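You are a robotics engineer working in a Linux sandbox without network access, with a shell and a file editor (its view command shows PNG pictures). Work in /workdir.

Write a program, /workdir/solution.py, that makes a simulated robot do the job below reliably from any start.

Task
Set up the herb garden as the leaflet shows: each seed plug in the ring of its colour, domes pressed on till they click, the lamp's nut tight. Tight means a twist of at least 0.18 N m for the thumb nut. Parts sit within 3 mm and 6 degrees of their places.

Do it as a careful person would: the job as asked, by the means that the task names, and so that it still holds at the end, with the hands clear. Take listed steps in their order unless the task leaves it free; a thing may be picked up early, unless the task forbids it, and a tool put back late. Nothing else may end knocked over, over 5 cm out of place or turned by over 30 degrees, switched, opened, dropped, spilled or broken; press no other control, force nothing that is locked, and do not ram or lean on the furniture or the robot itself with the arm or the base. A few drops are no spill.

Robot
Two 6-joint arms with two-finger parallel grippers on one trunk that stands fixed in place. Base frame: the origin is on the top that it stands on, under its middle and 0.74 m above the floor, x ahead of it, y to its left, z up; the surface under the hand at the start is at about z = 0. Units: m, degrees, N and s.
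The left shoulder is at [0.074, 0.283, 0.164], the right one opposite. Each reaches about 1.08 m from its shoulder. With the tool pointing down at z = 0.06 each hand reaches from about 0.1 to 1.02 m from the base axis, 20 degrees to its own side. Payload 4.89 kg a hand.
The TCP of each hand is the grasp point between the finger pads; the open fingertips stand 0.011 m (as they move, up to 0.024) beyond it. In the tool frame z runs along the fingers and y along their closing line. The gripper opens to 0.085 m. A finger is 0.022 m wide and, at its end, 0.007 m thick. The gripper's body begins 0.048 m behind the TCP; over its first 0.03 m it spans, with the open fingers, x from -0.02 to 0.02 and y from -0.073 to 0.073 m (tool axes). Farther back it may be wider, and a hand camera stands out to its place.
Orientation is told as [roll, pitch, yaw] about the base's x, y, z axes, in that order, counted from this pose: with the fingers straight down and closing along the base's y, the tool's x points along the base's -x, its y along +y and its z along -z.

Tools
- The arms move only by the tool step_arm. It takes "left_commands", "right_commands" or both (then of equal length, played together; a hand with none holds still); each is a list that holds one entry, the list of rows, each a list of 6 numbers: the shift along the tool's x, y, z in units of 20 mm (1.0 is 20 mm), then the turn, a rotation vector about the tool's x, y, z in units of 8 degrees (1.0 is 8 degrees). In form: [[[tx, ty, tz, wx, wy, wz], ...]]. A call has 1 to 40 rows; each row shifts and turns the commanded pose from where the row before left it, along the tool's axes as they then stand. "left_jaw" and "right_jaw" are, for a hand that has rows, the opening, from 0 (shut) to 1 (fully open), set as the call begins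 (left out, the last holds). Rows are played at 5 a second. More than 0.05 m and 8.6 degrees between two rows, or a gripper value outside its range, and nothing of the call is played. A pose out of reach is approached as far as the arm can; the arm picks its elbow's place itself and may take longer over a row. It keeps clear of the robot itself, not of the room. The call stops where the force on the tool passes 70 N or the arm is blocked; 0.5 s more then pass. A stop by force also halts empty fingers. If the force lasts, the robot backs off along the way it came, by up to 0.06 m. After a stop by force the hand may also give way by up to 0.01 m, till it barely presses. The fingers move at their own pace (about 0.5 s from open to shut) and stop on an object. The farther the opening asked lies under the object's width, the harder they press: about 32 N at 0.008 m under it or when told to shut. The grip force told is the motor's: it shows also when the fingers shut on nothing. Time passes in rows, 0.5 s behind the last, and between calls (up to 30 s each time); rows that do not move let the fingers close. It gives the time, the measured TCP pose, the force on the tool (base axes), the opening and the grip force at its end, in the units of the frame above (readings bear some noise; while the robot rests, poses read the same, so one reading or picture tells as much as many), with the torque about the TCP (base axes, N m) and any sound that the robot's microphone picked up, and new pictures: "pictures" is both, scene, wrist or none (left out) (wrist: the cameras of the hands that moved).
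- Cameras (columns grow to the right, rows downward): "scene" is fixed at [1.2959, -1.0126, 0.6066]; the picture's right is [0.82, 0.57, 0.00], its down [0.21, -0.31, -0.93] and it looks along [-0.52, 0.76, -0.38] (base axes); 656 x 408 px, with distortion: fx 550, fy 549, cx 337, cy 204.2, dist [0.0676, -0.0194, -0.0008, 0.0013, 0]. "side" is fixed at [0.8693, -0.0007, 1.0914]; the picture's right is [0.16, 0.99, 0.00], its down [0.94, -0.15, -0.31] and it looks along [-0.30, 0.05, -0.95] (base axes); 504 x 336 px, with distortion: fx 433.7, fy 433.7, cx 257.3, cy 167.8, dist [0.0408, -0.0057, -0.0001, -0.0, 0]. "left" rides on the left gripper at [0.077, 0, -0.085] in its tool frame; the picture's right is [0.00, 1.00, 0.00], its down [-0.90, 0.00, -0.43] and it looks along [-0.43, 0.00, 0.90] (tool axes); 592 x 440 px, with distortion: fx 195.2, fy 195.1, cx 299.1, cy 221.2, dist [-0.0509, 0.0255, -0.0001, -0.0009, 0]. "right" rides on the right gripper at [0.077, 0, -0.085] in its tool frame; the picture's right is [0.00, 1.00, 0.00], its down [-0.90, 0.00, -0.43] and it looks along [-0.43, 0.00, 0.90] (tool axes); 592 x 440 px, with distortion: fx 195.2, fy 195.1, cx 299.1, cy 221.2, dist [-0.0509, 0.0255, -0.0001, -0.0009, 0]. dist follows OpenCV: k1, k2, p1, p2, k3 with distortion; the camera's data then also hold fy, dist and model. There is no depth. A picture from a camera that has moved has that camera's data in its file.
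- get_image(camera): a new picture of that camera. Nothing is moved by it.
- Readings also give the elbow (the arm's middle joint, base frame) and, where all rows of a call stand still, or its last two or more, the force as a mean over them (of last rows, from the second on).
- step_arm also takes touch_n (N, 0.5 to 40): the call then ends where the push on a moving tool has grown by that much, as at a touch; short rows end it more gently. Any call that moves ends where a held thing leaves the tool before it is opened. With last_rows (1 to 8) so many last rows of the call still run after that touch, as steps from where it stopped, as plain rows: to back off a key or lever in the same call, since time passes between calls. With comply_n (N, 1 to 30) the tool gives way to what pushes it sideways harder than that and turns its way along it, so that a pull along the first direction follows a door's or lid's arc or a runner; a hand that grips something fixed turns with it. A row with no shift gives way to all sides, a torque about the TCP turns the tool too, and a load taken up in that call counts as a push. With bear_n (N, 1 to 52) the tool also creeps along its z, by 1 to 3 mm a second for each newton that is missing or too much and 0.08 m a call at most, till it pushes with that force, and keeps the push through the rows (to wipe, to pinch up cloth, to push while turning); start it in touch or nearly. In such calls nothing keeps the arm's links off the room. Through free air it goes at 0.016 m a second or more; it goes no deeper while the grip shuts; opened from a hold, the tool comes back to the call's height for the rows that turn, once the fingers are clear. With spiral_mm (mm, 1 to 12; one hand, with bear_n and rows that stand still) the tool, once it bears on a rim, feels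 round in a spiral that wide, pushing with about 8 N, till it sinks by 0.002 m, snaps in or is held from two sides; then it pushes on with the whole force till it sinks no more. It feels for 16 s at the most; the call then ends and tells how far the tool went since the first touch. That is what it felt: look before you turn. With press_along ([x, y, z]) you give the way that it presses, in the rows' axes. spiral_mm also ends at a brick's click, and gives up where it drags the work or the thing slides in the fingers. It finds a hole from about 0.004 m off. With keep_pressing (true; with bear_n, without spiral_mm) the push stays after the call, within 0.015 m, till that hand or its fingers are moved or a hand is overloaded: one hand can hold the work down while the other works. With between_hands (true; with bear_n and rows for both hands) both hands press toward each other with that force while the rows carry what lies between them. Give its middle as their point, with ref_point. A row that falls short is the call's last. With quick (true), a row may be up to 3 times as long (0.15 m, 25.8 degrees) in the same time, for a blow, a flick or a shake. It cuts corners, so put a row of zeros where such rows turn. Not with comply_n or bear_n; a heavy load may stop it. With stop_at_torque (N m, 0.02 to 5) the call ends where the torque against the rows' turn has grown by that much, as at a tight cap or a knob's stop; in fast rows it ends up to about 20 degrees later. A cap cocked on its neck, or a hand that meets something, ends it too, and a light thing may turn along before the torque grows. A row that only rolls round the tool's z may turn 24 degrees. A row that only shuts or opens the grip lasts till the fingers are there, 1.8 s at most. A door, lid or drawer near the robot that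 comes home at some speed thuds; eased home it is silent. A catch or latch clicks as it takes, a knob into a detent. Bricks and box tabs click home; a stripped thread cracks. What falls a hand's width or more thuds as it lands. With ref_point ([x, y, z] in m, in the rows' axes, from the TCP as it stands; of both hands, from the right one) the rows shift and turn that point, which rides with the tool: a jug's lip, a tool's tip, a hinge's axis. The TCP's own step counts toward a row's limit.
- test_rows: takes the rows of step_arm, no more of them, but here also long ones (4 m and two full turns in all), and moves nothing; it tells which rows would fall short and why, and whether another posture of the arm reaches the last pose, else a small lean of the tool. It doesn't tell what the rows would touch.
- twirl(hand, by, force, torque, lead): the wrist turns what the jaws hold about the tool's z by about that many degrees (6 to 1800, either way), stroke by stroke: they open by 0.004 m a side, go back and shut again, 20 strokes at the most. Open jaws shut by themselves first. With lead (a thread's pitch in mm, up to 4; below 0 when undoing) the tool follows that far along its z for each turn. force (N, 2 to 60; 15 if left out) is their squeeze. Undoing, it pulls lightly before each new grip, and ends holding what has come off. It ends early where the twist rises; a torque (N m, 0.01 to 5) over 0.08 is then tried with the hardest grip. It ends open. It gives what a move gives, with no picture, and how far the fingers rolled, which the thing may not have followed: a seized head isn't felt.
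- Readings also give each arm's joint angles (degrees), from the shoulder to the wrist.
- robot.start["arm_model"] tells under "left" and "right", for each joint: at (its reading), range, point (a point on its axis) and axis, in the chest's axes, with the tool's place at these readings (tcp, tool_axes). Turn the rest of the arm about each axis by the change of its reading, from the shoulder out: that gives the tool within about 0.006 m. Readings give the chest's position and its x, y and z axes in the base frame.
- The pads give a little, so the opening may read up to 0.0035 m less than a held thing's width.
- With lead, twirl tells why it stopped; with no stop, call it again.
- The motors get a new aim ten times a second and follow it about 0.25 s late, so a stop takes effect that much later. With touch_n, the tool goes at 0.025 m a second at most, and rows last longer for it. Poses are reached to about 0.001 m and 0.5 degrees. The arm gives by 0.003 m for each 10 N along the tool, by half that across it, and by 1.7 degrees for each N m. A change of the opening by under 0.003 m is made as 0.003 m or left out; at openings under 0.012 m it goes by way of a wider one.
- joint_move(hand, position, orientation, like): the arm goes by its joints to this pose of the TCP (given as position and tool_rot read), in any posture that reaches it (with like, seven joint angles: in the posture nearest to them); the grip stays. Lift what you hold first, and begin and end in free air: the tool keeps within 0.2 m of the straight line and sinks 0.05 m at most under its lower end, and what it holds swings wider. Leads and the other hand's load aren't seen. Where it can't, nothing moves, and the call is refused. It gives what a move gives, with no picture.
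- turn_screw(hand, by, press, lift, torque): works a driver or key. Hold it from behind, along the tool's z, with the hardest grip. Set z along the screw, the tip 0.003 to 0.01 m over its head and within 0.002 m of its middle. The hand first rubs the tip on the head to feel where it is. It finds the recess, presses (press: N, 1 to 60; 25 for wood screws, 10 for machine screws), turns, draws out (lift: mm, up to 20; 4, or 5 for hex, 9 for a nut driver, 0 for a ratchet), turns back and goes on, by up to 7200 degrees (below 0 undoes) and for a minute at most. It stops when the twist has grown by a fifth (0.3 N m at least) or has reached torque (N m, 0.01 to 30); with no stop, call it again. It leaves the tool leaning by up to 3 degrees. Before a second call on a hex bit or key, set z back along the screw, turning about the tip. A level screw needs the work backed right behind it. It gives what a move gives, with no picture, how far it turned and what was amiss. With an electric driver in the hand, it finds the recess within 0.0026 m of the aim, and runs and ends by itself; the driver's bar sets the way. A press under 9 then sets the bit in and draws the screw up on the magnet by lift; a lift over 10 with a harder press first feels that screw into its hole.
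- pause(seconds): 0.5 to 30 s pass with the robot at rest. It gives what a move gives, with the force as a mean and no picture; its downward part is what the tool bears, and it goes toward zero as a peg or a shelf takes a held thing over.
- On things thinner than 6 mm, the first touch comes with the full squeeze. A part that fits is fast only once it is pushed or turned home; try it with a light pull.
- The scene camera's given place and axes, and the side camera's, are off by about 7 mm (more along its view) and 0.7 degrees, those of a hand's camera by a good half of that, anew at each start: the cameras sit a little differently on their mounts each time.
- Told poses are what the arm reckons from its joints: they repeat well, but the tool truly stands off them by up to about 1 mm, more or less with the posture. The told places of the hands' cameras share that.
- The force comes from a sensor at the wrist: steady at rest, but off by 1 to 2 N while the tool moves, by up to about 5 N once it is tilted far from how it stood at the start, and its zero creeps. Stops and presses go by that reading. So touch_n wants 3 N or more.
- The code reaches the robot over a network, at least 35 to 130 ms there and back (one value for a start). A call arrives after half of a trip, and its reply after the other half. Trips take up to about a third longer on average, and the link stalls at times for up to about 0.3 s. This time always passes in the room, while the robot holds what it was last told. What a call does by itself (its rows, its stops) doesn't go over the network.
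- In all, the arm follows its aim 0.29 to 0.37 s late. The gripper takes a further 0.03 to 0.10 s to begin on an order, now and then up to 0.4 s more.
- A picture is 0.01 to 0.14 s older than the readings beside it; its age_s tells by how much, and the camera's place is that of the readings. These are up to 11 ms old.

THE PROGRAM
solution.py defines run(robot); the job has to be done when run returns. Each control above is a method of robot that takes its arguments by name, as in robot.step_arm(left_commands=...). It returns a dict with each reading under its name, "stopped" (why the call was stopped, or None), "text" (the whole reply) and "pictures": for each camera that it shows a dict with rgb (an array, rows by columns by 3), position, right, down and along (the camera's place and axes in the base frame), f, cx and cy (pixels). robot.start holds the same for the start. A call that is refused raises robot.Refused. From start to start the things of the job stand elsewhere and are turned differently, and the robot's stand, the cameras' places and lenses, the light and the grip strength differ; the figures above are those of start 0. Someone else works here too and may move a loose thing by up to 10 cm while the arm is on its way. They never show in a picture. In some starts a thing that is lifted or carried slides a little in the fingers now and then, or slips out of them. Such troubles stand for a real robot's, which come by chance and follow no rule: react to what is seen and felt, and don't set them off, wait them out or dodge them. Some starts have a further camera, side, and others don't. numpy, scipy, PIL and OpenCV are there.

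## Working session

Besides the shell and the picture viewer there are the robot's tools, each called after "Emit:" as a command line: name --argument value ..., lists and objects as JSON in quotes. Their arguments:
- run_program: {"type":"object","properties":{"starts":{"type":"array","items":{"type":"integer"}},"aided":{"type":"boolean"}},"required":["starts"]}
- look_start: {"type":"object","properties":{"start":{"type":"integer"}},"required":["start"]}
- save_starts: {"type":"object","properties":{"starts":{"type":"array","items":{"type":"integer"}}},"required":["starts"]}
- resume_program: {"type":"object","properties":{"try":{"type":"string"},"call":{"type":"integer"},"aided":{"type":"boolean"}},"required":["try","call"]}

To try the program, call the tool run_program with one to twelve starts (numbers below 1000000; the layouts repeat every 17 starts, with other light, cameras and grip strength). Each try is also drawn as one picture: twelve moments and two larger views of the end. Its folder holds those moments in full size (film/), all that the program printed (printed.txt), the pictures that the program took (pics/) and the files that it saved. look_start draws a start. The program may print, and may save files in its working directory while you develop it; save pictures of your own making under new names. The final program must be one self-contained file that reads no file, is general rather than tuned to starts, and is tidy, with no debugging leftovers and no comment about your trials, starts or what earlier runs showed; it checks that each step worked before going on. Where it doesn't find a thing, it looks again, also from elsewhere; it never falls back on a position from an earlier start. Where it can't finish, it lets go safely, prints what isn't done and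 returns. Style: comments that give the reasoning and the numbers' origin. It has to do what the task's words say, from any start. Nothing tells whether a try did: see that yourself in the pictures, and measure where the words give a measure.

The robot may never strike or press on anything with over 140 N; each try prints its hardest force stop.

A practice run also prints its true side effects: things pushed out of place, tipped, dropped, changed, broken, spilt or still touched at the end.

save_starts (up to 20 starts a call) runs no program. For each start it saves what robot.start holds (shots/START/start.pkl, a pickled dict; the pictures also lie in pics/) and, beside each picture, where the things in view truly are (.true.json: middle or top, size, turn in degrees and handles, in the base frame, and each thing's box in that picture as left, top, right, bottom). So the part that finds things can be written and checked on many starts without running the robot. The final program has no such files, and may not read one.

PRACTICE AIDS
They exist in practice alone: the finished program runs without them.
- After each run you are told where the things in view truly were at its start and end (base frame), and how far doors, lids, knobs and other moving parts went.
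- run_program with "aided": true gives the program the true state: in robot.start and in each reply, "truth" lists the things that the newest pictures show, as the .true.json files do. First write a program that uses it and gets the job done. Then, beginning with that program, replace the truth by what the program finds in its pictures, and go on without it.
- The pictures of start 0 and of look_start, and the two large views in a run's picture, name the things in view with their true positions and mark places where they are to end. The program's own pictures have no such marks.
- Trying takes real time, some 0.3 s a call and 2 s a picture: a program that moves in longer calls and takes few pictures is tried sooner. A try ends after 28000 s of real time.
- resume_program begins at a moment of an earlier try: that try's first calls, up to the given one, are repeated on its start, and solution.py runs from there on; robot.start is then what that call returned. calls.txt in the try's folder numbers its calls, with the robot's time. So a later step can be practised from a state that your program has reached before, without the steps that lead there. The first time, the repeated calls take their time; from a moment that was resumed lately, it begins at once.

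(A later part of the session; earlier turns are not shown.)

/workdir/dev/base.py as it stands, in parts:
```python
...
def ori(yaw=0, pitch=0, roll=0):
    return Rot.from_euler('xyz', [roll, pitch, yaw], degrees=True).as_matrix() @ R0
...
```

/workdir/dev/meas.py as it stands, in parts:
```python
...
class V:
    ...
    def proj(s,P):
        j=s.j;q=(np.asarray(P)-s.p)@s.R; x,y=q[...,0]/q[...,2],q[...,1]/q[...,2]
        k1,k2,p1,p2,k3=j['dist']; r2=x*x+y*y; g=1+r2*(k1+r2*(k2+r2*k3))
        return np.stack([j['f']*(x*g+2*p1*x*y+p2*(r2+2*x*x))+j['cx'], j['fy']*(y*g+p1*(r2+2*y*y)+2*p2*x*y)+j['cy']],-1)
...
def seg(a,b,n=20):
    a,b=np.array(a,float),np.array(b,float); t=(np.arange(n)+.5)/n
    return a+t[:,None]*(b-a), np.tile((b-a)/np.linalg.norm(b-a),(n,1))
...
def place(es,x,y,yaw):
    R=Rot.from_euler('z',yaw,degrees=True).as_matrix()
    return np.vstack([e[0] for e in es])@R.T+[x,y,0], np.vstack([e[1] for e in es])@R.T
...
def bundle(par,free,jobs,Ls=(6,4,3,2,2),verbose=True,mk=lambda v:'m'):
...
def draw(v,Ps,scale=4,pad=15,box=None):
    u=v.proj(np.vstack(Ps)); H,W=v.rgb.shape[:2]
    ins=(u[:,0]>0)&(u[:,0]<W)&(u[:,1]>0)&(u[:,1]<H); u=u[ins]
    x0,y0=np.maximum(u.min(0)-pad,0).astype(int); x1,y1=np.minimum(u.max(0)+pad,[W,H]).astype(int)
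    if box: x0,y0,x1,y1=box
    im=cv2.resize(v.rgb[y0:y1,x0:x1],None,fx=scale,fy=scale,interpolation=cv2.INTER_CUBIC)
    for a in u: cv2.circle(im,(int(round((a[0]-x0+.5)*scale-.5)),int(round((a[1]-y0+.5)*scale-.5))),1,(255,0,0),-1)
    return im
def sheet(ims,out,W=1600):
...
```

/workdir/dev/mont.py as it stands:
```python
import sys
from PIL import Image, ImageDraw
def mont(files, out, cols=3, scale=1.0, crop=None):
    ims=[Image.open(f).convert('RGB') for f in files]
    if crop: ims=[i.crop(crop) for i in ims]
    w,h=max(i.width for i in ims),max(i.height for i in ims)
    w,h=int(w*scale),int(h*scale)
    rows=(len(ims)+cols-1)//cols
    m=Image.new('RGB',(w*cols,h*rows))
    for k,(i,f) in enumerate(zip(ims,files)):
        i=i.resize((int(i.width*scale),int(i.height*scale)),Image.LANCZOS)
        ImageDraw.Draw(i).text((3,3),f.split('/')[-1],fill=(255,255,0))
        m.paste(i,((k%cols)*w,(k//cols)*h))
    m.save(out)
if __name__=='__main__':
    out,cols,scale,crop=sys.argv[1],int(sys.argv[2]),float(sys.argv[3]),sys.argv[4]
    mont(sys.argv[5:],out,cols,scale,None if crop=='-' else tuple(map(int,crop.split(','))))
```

View /workdir/tmp/a.png

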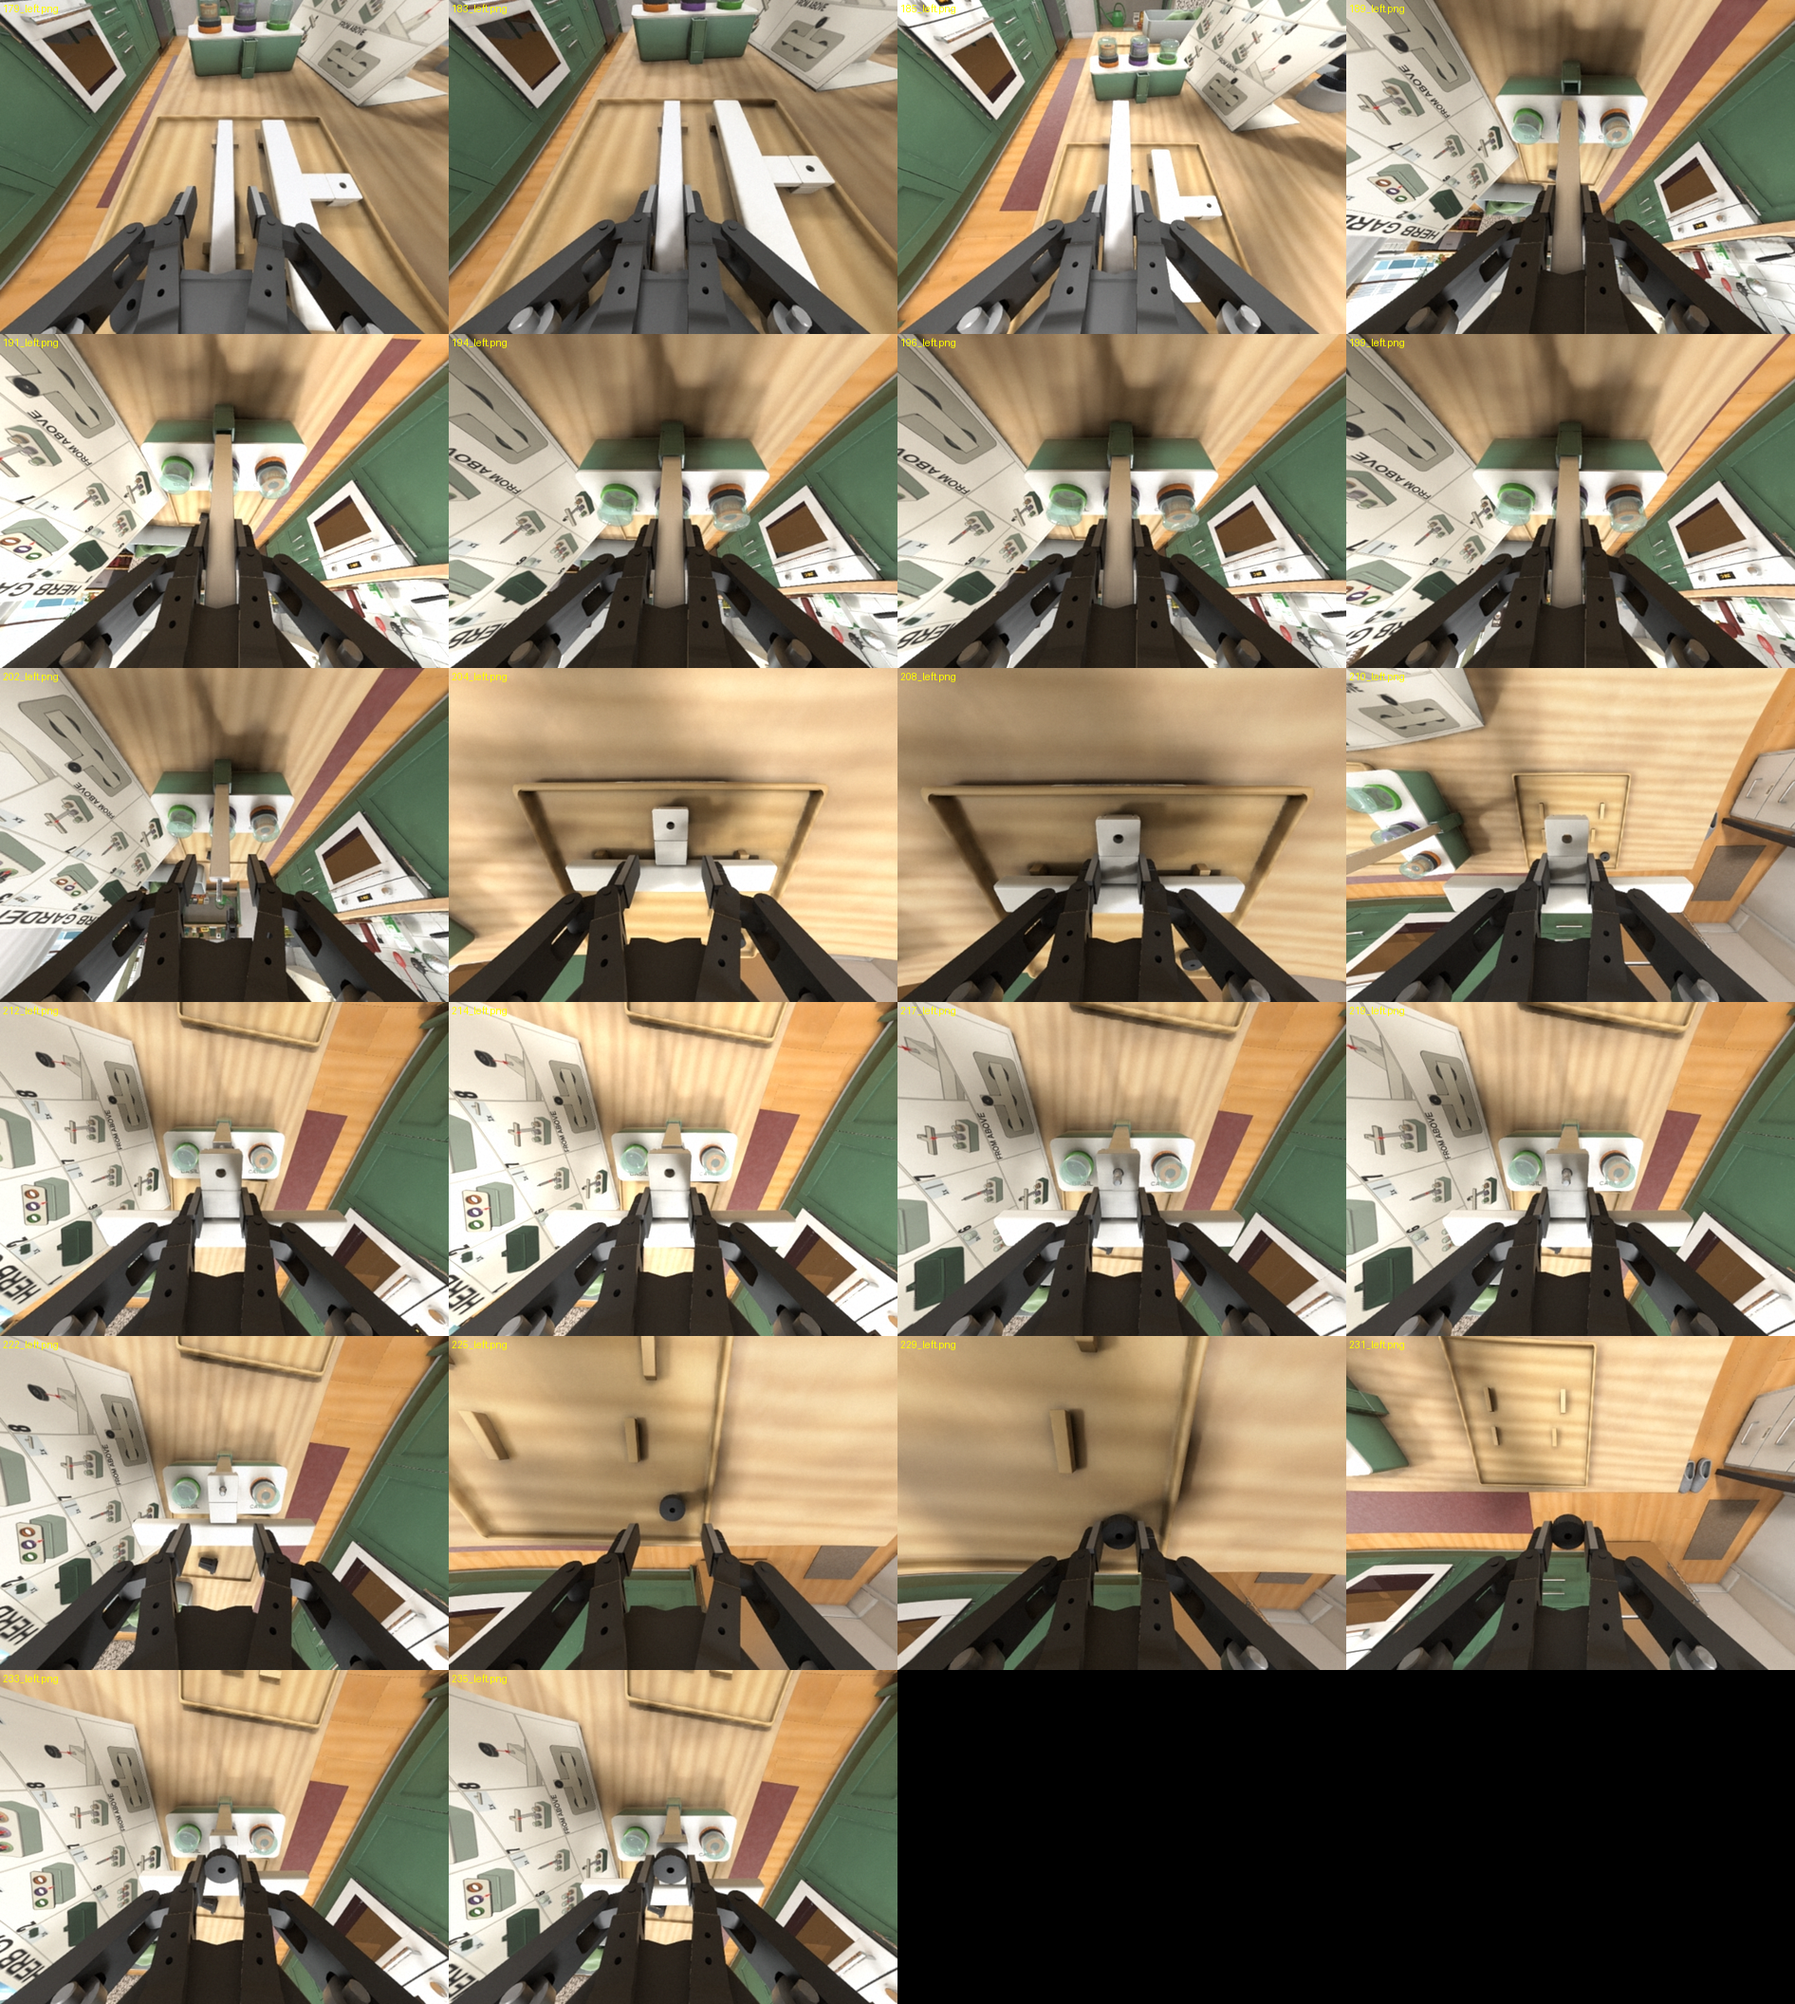

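```bash
cd /workdir && cat > dev/k1.py <<'EOF'
import pickle, numpy as np, json
from scipy.spatial.transform import Rotation as Rot
from base import ori
class K:
    def __init__(s,st,h):
        m=st['arm_model'][h]; k=[0,1,3,4,5,6]; c=np.array(st['chest position'])
        s.at=np.radians(m['at'])[k]; s.pt=np.array(m['point'])[k]+c; s.ax=np.array(m['axis'])[k]; s.tcp=np.array(m['tcp'])+c; s.R=np.array(m['tool_axes']).T
    def fk(s,q):
        R=np.eye(3); t=np.zeros(3); P=[];A=[]
        for p,a,d in zip(s.pt,s.ax,q-s.at):
            P.append(R@p+t);A.append(R@a); Q=Rot.from_rotvec(a*d).as_matrix(); t=t+R@(p-Q@p); R=R@Q
        return R@s.tcp+t,R@s.R,np.array(P),np.array(A)
    def ik(s,p,R):
        q=s.at.copy()
        for i in range(60):
            p0,R0,P,A=s.fk(q); e=np.r_[p-p0,Rot.from_matrix(R@R0.T).as_rotvec()]
            if np.abs(e).max()<1e-4: break
            J=np.vstack([np.cross(A,p0-P).T,A.T]); d=np.linalg.solve(J.T@J+1e-4*np.eye(6),J.T@e); q+=d/max(1,np.abs(d).max()/.4)
        return q
def segd(a,b,c,d):
    t=np.linspace(0,1,60)[:,None]; return np.linalg.norm((a+t*(b-a))[:,None]-(c+t*(d-c))[None],axis=2).min()
leaf=np.load('../tmp/leaf.npy')
def top(x,y,a,off):
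    R=Rot.from_euler('z',a,degrees=True).as_matrix(); return np.array([[-.21,off,.265],[.21,off,.265]])@R.T+[x,y,0]
def clr(k,p,R,e):
    q=k.ik(np.array(p),R); _,_,P,A=k.fk(q); el=P[2]+A[1]*((P[1]-P[2])@A[1])
    return segd(P[1],el,*e)
st=pickle.load(open('../shots/0/start.pkl','rb')); k=K(st,'right')
e=top(.237,-.106,99,.08); print(e)
for p in ([.62,-.55,.035],[.62,-.55,.06],[.62,-.55,.013],[.613,-.405,.035],[.536,-.405,.066]): print(p,clr(k,p,ori(0),e))
for i in range(17):
    st=pickle.load(open(f'../shots/{i}/start.pkl','rb')); t=json.load(open(f'../shots/{i}/pics/000_side.true.json'))['things']
    e=top(*leaf[i],.06); out={}
    for x in t:
        h='right' if x['centre'][1]<-.1 else 'left'
        if 'tray' in x['name']: continue
        k=K(st,h); out[x['name'][-6:]]=min(out.get(x['name'][-6:],9),round(clr(k,[*x['centre'][:2],x['foot_top_z'][1]+(.04 if 'tank' in x['name'] else 0)],ori(0),e),3))
    print(i,np.round(e[:,:2],2).tolist(),out)
EOF
cd dev && python3 k1.py | sed 's/np.float64//g'; cd ..; python3 dev/mont.py tmp/a.png 4 0.9 - $(for i in 0 3 5 12 13 10 15 8; do echo shots/$i/pics/000_side.png; done)
```

```text
[[ 0.19083617 -0.32592931  0.265     ]
 [ 0.1251337   0.08889979  0.265     ]]
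[0.62, -0.55, 0.035] 0.024485835299315313
[0.62, -0.55, 0.06] 0.028605420879963574
[0.62, -0.55, 0.013] 0.02021850984860288
[0.613, -0.405, 0.035] 0.05104743636826339
[0.536, -0.405, 0.066] 0.07086911606371452
0 [[0.17, -0.32], [0.15, 0.1]] {'b tank': (0.192), 'g deck': (0.086), 'basket': (0.053), 'd plug': (0.186), 'p post': (0.192), 'w lamp': (0.198), 'r dome': (0.036), 'mb nut': (0.198)}
1 [[0.18, -0.2], [0.14, 0.22]] {'b tank': (0.157), 'g deck': (0.115), 'basket': (0.114), 'd plug': (0.073), 'p post': (0.08), 'w lamp': (0.104), 'r dome': (0.108), 'mb nut': (0.068)}
2 [[0.15, -0.18], [0.13, 0.24]] {'b tank': (0.118), 'g deck': (0.114), 'basket': (0.114), 'd plug': (0.068), 'p post': (0.078), 'w lamp': (0.104), 'r dome': (0.11), 'mb nut': (0.055)}
3 [[0.1, -0.34], [0.13, 0.08]] {'b tank': (0.064), 'g deck': (0.016), 'basket': (0.009), 'd plug': (0.191), 'p post': (0.2), 'w lamp': (0.212), 'r dome': (0.01), 'mb nut': (0.202)}
4 [[0.19, -0.24], [0.14, 0.18]] {'b tank': (0.151), 'g deck': (0.097), 'basket': (0.086), 'd plug': (0.108), 'p post': (0.114), 'w lamp': (0.13), 'r dome': (0.08), 'mb nut': (0.11)}
5 [[0.17, -0.36], [0.11, 0.06]] {'b tank': (0.115), 'g deck': (0.044), 'basket': (0.022), 'd plug': (0.211), 'p post': (0.22), 'w lamp': (0.227), 'r dome': (0.012), 'mb nut': (0.226)}
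6 [[0.13, -0.22], [0.14, 0.2]] {'b tank': (0.122), 'g deck': (0.073), 'basket': (0.071), 'd plug': (0.095), 'p post': (0.099), 'w lamp': (0.116), 'r dome': (0.064), 'mb nut': (0.094)}
7 [[0.14, -0.24], [0.15, 0.18]] {'b tank': (0.12), 'g deck': (0.064), 'basket': (0.062), 'd plug': (0.112), 'p post': (0.119), 'w lamp': (0.141), 'r dome': (0.056), 'mb nut': (0.106)}
8 [[0.14, -0.2], [0.21, 0.22]] {'b tank': (0.122), 'g deck': (0.1), 'basket': (0.099), 'd plug': (0.123), 'p post': (0.134), 'w lamp': (0.166), 'r dome': (0.093), 'mb nut': (0.108)}
9 [[0.15, -0.18], [0.18, 0.24]] {'b tank': (0.142), 'g deck': (0.128), 'basket': (0.122), 'd plug': (0.079), 'p post': (0.088), 'w lamp': (0.109), 'r dome': (0.113), 'mb nut': (0.064)}
10 [[0.17, -0.31], [0.11, 0.11]] {'b tank': (0.113), 'g deck': (0.06), 'basket': (0.033), 'd plug': (0.161), 'p post': (0.169), 'w lamp': (0.179), 'r dome': (0.02), 'mb nut': (0.173)}
11 [[0.19, -0.29], [0.11, 0.13]] {'b tank': (0.135), 'g deck': (0.074), 'basket': (0.051), 'd plug': (0.147), 'p post': (0.154), 'w lamp': (0.163), 'r dome': (0.041), 'mb nut': (0.16)}
12 [[0.1, -0.28], [0.11, 0.14]] {'b tank': (0.147), 'g deck': (0.02), 'basket': (0.015), 'd plug': (0.137), 'p post': (0.142), 'w lamp': (0.154), 'r dome': (0.013), 'mb nut': (0.144)}
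13 [[0.11, -0.23], [0.11, 0.19]] {'b tank': (0.112), 'g deck': (0.054), 'basket': (0.054), 'd plug': (0.097), 'p post': (0.098), 'w lamp': (0.108), 'r dome': (0.05), 'mb nut': (0.104)}
14 [[0.11, -0.21], [0.16, 0.21]] {'b tank': (0.125), 'g deck': (0.078), 'basket': (0.076), 'd plug': (0.093), 'p post': (0.098), 'w lamp': (0.114), 'r dome': (0.069), 'mb nut': (0.09)}
15 [[0.18, -0.33], [0.13, 0.09]] {'b tank': (0.2), 'g deck': (0.086), 'basket': (0.056), 'd plug': (0.194), 'p post': (0.199), 'w lamp': (0.201), 'r dome': (0.04), 'mb nut': (0.208)}
16 [[0.2, -0.25], [0.13, 0.16]] {'b tank': (0.134), 'g deck': (0.095), 'basket': (0.077), 'd plug': (0.124), 'p post': (0.128), 'w lamp': (0.142), 'r dome': (0.07), 'mb nut': (0.128)}
```

View /workdir/tmp/a.png

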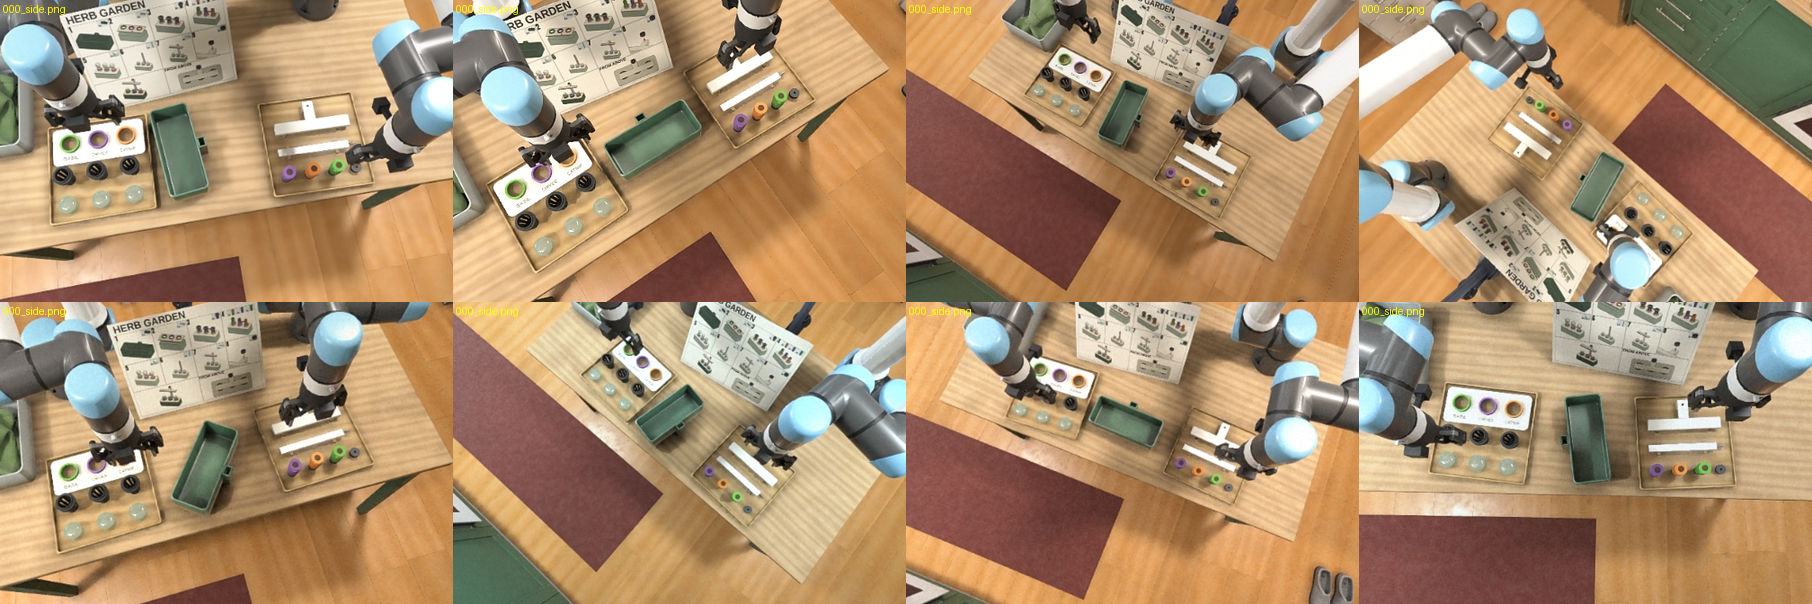

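```bash
cd /workdir && grep -rn -i "leaf" runs/*/printed.txt | head -5; cat > dev/m5.py <<'EOF'
from meas import *
vs=[V('../runs/006_start0/pics/%s_left'%k) for k in (179,185,189,202)]+[V('../runs/007_start0/pics/%s_left'%k) for k in (210,212,222)]
vr=[V('../runs/002_start0/pics/%s_right'%k) for k in ('002','020','022','026')]+[V('../shots/0/pics/000_right')]
def leaf(p):
    w=p['w'];b=p['b'];z0=p['z0'];t=p['t'];z=p['z']
    C=[[-w,b,z0],[w,b,z0],[w,t,z],[-w,t,z]]
    return place([seg(C[i],C[(i+1)%4],30) for i in range(4)],p['x'],p['y'],p['a'])
par=dict(w=210,b=-74,z0=2,t=60,z=265,x=237,y=-106,a=99)
for i,v in enumerate((4.4,2.1,-3.5,.05,0,-.24)): par['l%d'%i]=v
for i,v in enumerate((3.3,2.1,-7.7,-.09,-.6,-.24)): par['r%d'%i]=v
mk=lambda v:'l' if 'left' in v.name else 'r'
par=bundle(par,['x','y','a','t','z','w'],[(v,leaf) for v in vs+vr],(14,10,8,6,4,3,2),mk=mk)
vv=[V('../shots/0/pics/000_side'),V('../shots/0/pics/000_scene')]
def fr(v):
    P=leaf(par)[0]/1000; return P[((P-v.p)@v.R)[:,2]>.05]
sheet([draw(v,[fr(v)],1,box=(0,0,v.rgb.shape[1],v.rgb.shape[0])) for v in vs+vr[:3]+vv],'../tmp/a.png',1900)
EOF
cd dev && python3 m5.py
```

```text
runs/007_start0/printed.txt:1:[{'name': 'herb garden leaflet', 'centre': [0.237, -0.106, 0.133], 'size': [0.42, 0.193, 0.265], 'yaw': 99.0, 'tilt': 0, 'foot_top_z': [0.0, 0.265]}]
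med res 0.697 609
x=246.01(0.07) y=-99.86(0.06) a=96.23(0.02) t=-31.93(0.16) z=85.44(0.12) w=210.21(0.06)
```

View /workdir/tmp/a.png

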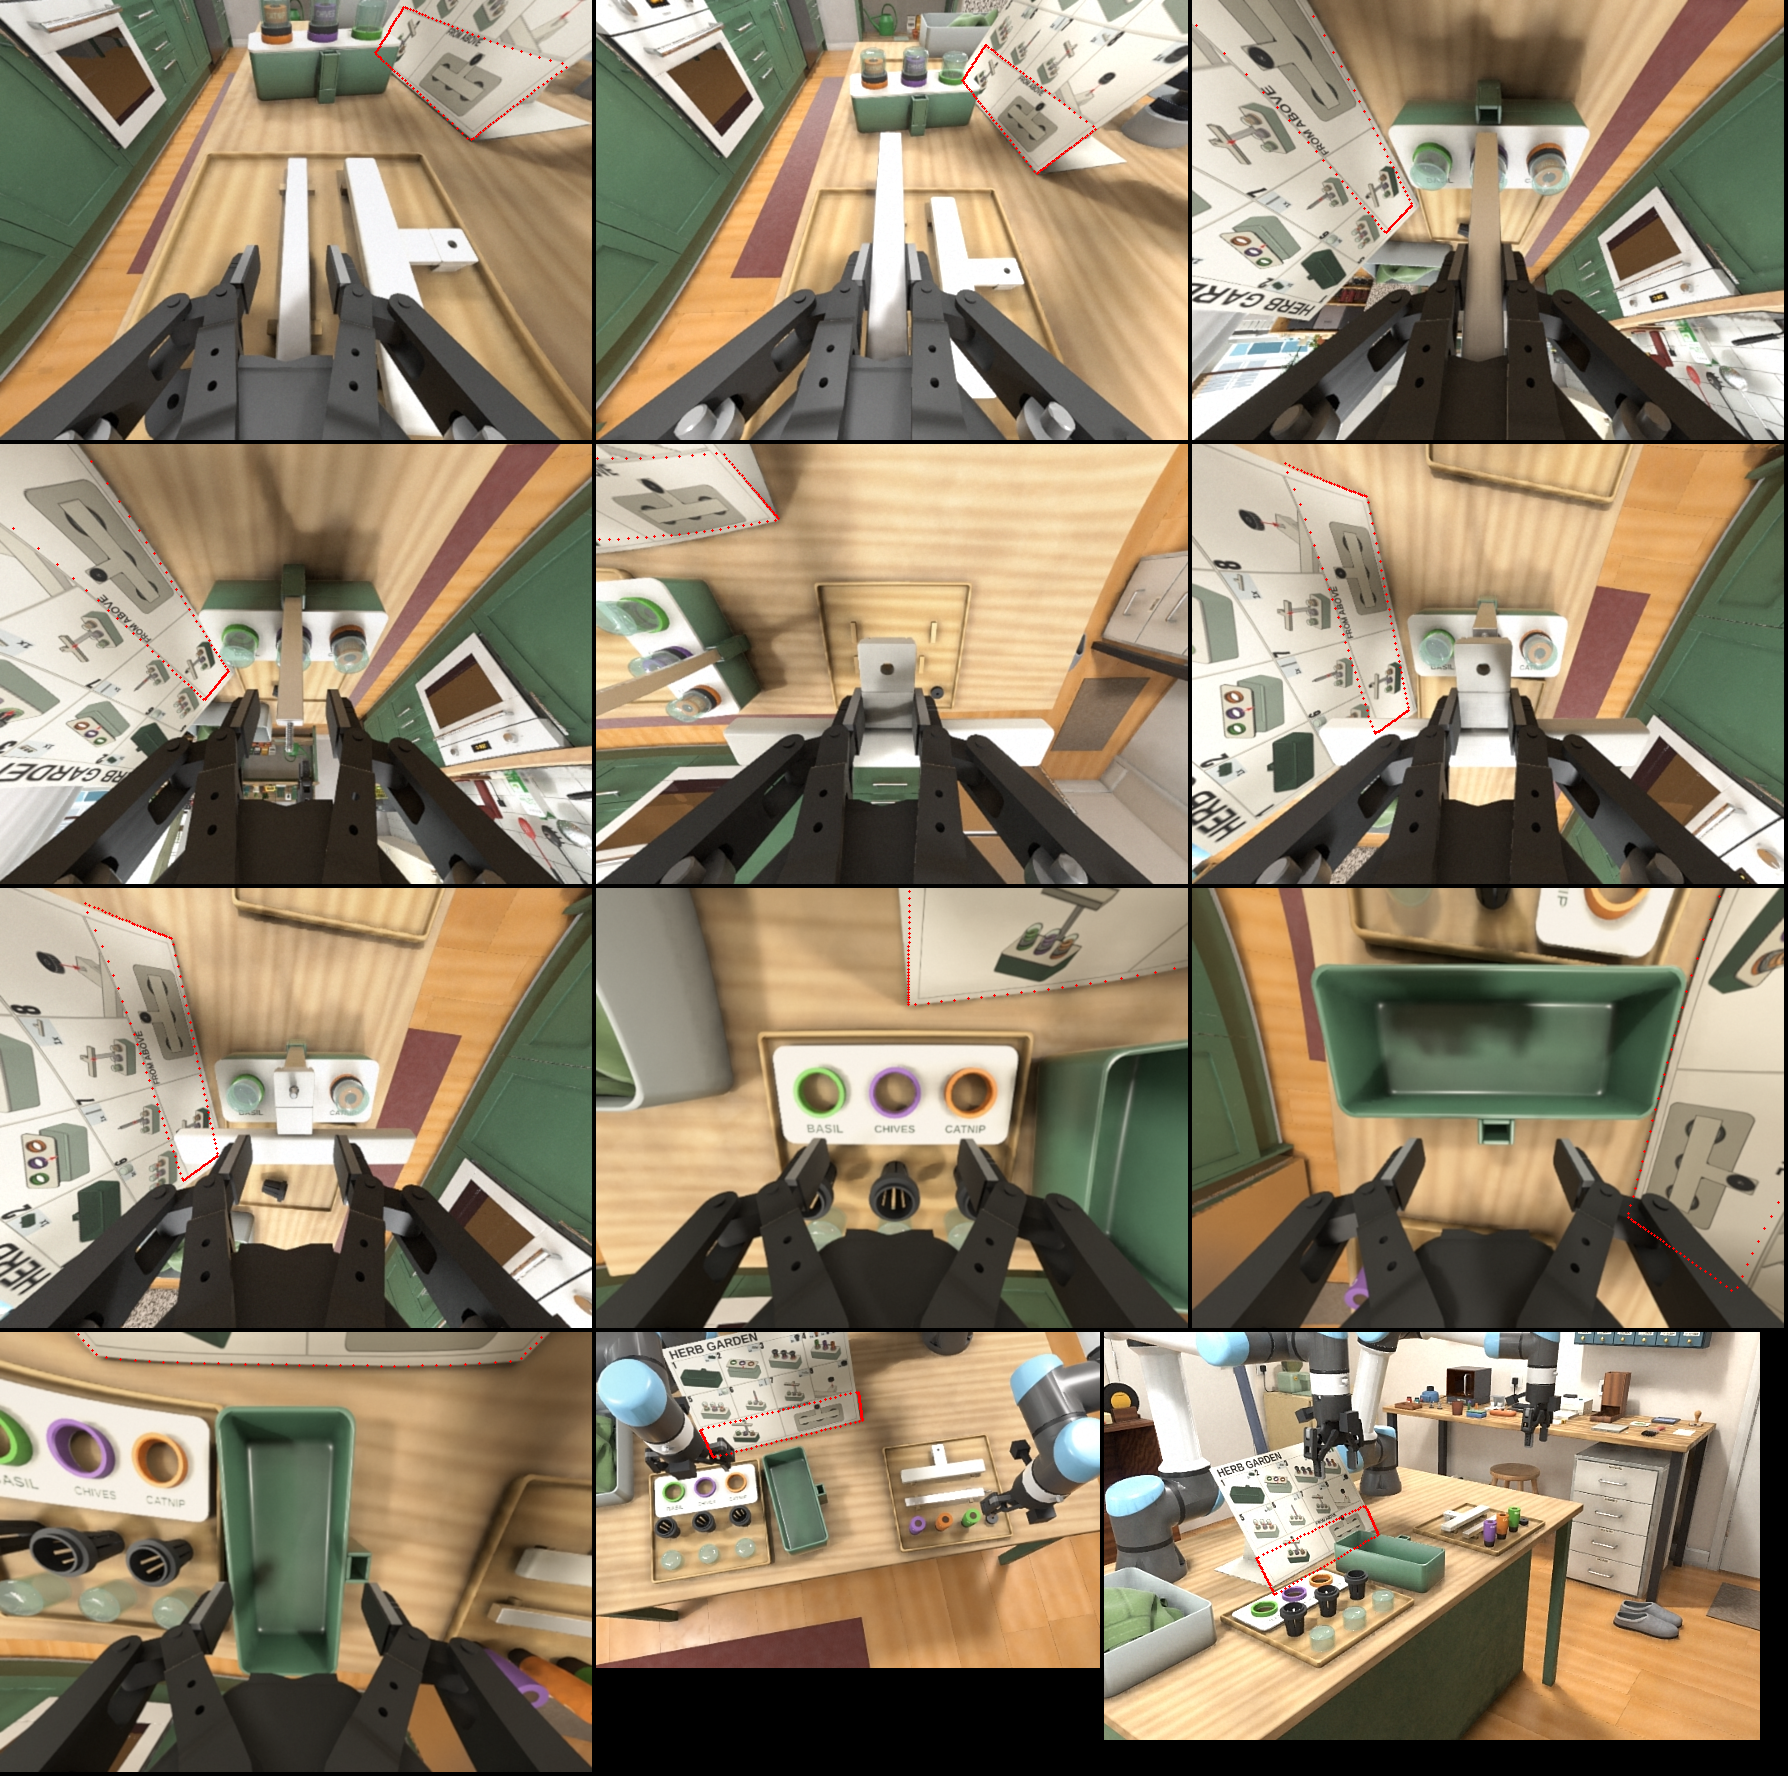

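```bash
cd /workdir && cat > dev/m5.py <<'EOF'
from meas import *
vs=[V('../runs/006_start0/pics/%s_left'%k) for k in (179,185,189,202)]+[V('../runs/007_start0/pics/%s_left'%k) for k in (210,212,222)]
vr=[V('../runs/002_start0/pics/%s_right'%k) for k in ('002','020','022','026')]+[V('../shots/0/pics/000_right')]
def leaf(p):
    w=p['w'];b=p['b'];z0=p['z0'];t=p['t'];z=p['z']
    C=[[-w,b,z0],[w,b,z0],[w,t,z],[-w,t,z]]
    return place([seg(C[i],C[(i+1)%4],30) for i in range(4)],p['x'],p['y'],p['a'])
par=dict(w=210,b=-74,z0=2,t=61,z=265,x=237,y=-106,a=99)
for i,v in enumerate((4.4,2.1,-3.5,.05,0,-.24)): par['l%d'%i]=v
for i,v in enumerate((3.3,2.1,-7.7,-.09,-.6,-.24)): par['r%d'%i]=v
mk=lambda v:'l' if 'left' in v.name else 'r'
p1=bundle(par,['x','y','a'],[(v,leaf) for v in vs],(14,10,8,6,4,3,2),mk=mk)
p2=bundle(par,['x','y','a'],[(v,leaf) for v in vr],(14,10,8,6,4,3,2),mk=mk)
vv=[V('../shots/0/pics/000_side'),V('../shots/0/pics/000_scene')]
def fr(v,par):
    P=leaf(par)[0]/1000; return P[((P-v.p)@v.R)[:,2]>.05]
sheet([draw(v,[fr(v,p1)],1,box=(0,0,v.rgb.shape[1],v.rgb.shape[0])) for v in vs[1:5]]+[draw(v,[fr(v,p2)],1,box=(0,0,v.rgb.shape[1],v.rgb.shape[0])) for v in vr[:3]+vv],'../tmp/a.png',1900)
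EOF
cd dev && python3 m5.py; cd ..; grep -n -i "lean\|upper" runs/003_start0/printed.txt | head; sed -n 1,22p runs/003_start0/printed.txt | cut -c1-220
```

```text
med res 0.389 246
x=255.08(0.09) y=-101.49(0.13) a=99.35(0.05)
med res 0.5 149
x=245.62(0.06) y=-100.01(0.18) a=96.12(0.02)
3:     ['the right upper arm leant on something, up to 5 N']
  t=3.0 right p [0.6202, -0.5512, 0.0594] rot [0.1, 0.0, 0.0] F [0.3, 0.5, 0.3] M [-0.1, 0.06, 0.01] w 0.0851 g 0.1 stop None
  t=4.5 right p [0.62, -0.5486, 0.0352] rot [0.0, 0.0, 0.0] F [0.3, 0.4, 0.3] M [-0.05, 0.08, 0.02] w 0.0851 g 0.1 stop None
     ['the right upper arm leant on something, up to 5 N']
  t=8.1 right p [0.6205, -0.5505, 0.011] rot [0.0, 0.0, 0.0] F [0.3, -0.5, 1.4] M [0.06, 0.06, 0.02] w 0.0851 g 0.4 stop stopped in row 15 (right hand): the force on the tool changed by as much as was asked; the commande
     ["stopped in row 15 (right hand): the force on the tool changed by as much as was asked; the commanded pose now lies on the row's line, as far along as the tool got"]
  t=9.0 right p [0.6199, -0.5502, 0.0208] rot [0.0, 0.0, 0.0] F [0.0, 0.0, -0.3] M [0.0, 0.02, -0.01] w 0.0851 g 0.1 stop None
  t=10.6 right p [0.6199, -0.5501, 0.0355] rot [0.0, 0.0, 0.0] F [0.4, 0.4, -0.1] M [-0.05, 0.08, 0.0] w 0.0553 g 0.1 stop None
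  t=13.2 right p [0.6202, -0.55, 0.0202] rot [0.0, 0.0, 0.0] F [-0.2, 0.1, 0.8] M [0.0, -0.01, 0.03] w 0.0553 g 0.0 stop stopped in row 10 (right hand): the force on the tool changed by as much as was asked; the commande
     ["stopped in row 10 (right hand): the force on the tool changed by as much as was asked; the commanded pose now lies on the row's line, as far along as the tool got"]
  t=14.1 right p [0.6201, -0.5501, 0.0297] rot [0.0, 0.0, 0.0] F [0.9, 0.3, 0.0] M [-0.04, 0.16, -0.01] w 0.0553 g 0.1 stop None
  t=15.6 right p [0.6201, -0.5501, 0.0351] rot [0.0, 0.0, 0.0] F [0.3, 0.0, -0.5] M [0.0, 0.06, -0.01] w 0.0301 g 0.1 stop None
  t=17.9 right p [0.6205, -0.5504, 0.0237] rot [0.0, 0.0, 0.0] F [0.0, -0.1, 0.6] M [0.03, 0.03, 0.02] w 0.0301 g 0.1 stop stopped in row 9 (right hand): the force on the tool changed by as much as was asked; the command
     ["stopped in row 9 (right hand): the force on the tool changed by as much as was asked; the commanded pose now lies on the row's line, as far along as the tool got"]
  t=18.9 right p [0.62, -0.55, 0.0339] rot [0.0, 0.0, 0.0] F [0.3, 0.3, -0.4] M [-0.04, 0.08, -0.01] w 0.0301 g 0.1 stop None
  t=20.2 right p [0.62, -0.5501, 0.1496] rot [0.0, 0.0, 0.0] F [0.1, 0.2, -0.3] M [-0.05, 0.03, 0.0] w 0.0756 g 0.0 stop None
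  t=23.0 right p [0.4326, -0.3145, 0.149] rot [0.0, 0.0, 0.0] F [0.2, -0.1, 0.2] M [0.01, 0.05, 0.04] w 0.0756 g 0.1 stop None
  t=24.7 right p [0.4336, -0.315, 0.0508] rot [0.0, 0.0, 0.0] F [0.6, 0.3, 0.4] M [-0.02, 0.1, 0.03] w 0.0756 g 0.1 stop None
  t=26.4 right p [0.433, -0.3157, 0.0353] rot [0.0, 0.0, 0.0] F [0.1, -0.2, 0.7] M [0.04, 0.02, 0.02] w 0.0756 g 0.1 stop None
  t=28.4 right p [0.4329, -0.3156, 0.0362] rot [0.0, 0.0, 0.0] F [-0.4, -1.3, 4.4] M [0.59, 0.11, 0.11] w 0.054 g 30.9 stop None
      truth planting deck [0.44, -0.316, 0.015] 90.0 0 [0.005, 0.026]
  t=31.0 right p [0.4329, -0.3152, 0.1352] rot [0.0, 0.0, 0.0] F [-0.3, -0.2, -1.4] M [0.05, -0.01, -0.01] w 0.054 g 31.7 stop None
      truth planting deck [0.44, -0.315, 0.114] 90.0 0 [0.104, 0.125]
```

View /workdir/tmp/a.png

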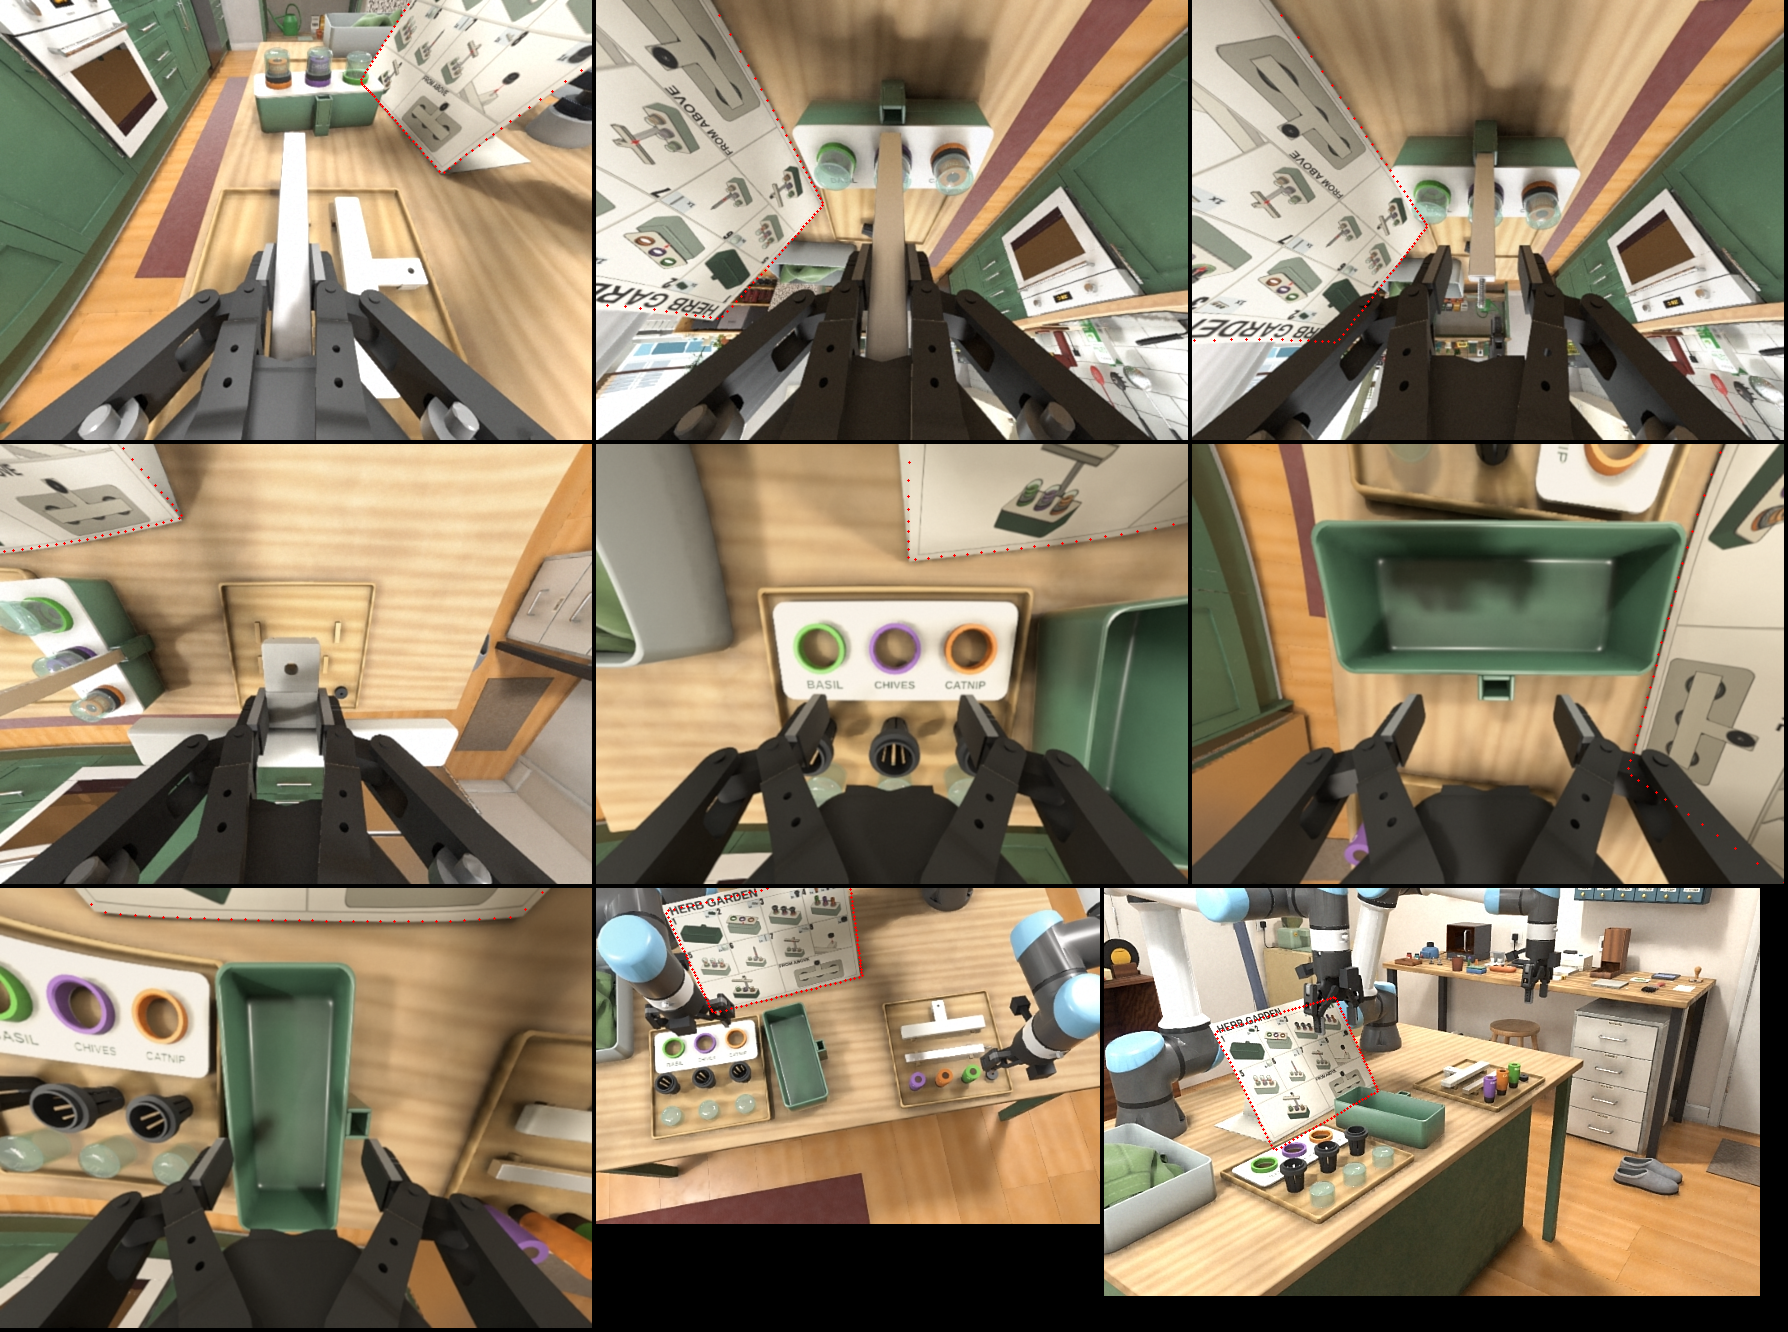

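```bash
cd /workdir/dev && cat > c3.py <<'EOF'
from meas import *
old=np.load('../tmp/leaf.npy'); out=[]; ims=[]
def leaf(p):
    C=[[-210,-74,2],[210,-74,2],[210,61,265],[-210,61,265]]
    return place([seg(C[i],C[(i+1)%4],30) for i in range(4)],p['x'],p['y'],p['a'])
for s in range(17):
    vs=[V(f'../shots/{s}/pics/000_{k}') for k in('side','scene','left','right')]
    for w in vs:
        c=w.rgb.astype(float)+4; w.wh=np.clip((np.log(c[...,2]/c[...,0])+.42)/.15,0,1)*np.clip((c[...,1]-70)/40,0,1)
    def score(p):
        P,T=leaf(dict(x=p[0],y=p[1],a=p[2])); P=P/1000; c=P.mean(0); n=(c-P)-T*((c-P)*T).sum(1)[:,None]; n/=np.linalg.norm(n,axis=1)[:,None]; sc=0
        for w in vs:
            ok=((P-w.p)@w.R)[:,2]>.1
            ui=w.proj(P+n*.007)[ok]; uo=w.proj(P-n*.007)[ok]
            g=lambda u: map_coordinates(w.wh,[u[:,1],u[:,0]],order=1,cval=np.nan)
            sc+=np.nansum(g(ui)-g(uo))
        return sc
    x0,y0,a0=old[s]*[1000,1000,1]
    b=max((score((x0+x,y0+y,a0+a)),x0+x,y0+y,a0+a) for x in range(0,50,6) for y in range(-24,25,8) for a in range(-6,7,2))
    b=max((score((b[1]+x,b[2]+y,b[3]+a)),b[1]+x,b[2]+y,b[3]+a) for x in range(-4,5,2) for y in range(-6,7,3) for a in (-1,0,1))
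    print(s,np.round(b,1)); out.append([b[1]/1000,b[2]/1000,b[3]])
    if s in (3,5,10,12):
        for v in vs[:2]+vs[3:]:
            P=leaf(dict(x=b[1],y=b[2],a=b[3]))[0]/1000; ims.append(draw(v,[P[((P-v.p)@v.R)[:,2]>.1]],1,box=(0,0,v.rgb.shape[1],330)))
np.save('../tmp/leaf2.npy',out); sheet(ims,'../tmp/a.png',1800)
EOF
python3 c3.py; sed -i "s#tmp/leaf.npy#tmp/leaf2.npy#; s#top(.237,-.106,99,.08)#top(.25508,-.10149,99.35,.061)#; s#top(\*leaf\[i\],.06)#top(*leaf[i],.061)#" k1.py; python3 k1.py | sed 's/np.float64//g'
```

```text
0 [ 128.4  250.  -102.    97. ]
1 [123. 240.  21.  96.]
2 [114.5 218.   28.   90. ]
3 [  67.2  196.  -134.    86. ]Traceback (most recent call last):
  File "/workdir/dev/c3.py", line 24, in <module>
    P=leaf(dict(x=b[1],y=b[2],a=b[3]))[0]/1000; ims.append(draw(v,[P[((P-v.p)@v.R)[:,2]>.1]],1,box=(0,0,v.rgb.shape[1],330)))
                                                           ~~~~^^^^^^^^^^^^^^^^^^^^^^^^^^^^^^^^^^^^^^^^^^^^^^^^^^^^^^^^^^^^^
  File "/workdir/dev/meas.py", line 79, in draw
    x0,y0=np.maximum(u.min(0)-pad,0).astype(int); x1,y1=np.minimum(u.max(0)+pad,[W,H]).astype(int)
                     ~~~~~^^^
    return umr_minimum(a, axis, None, out, keepdims, initial, where)
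ValueError: zero-size array to reduction operation minimum which has no identity
Traceback (most recent call last):
  File "/workdir/dev/k1.py", line 22, in <module>
    leaf=np.load('../tmp/leaf2.npy')
FileNotFoundError: [Errno 2] No such file or directory: '../tmp/leaf2.npy'
```

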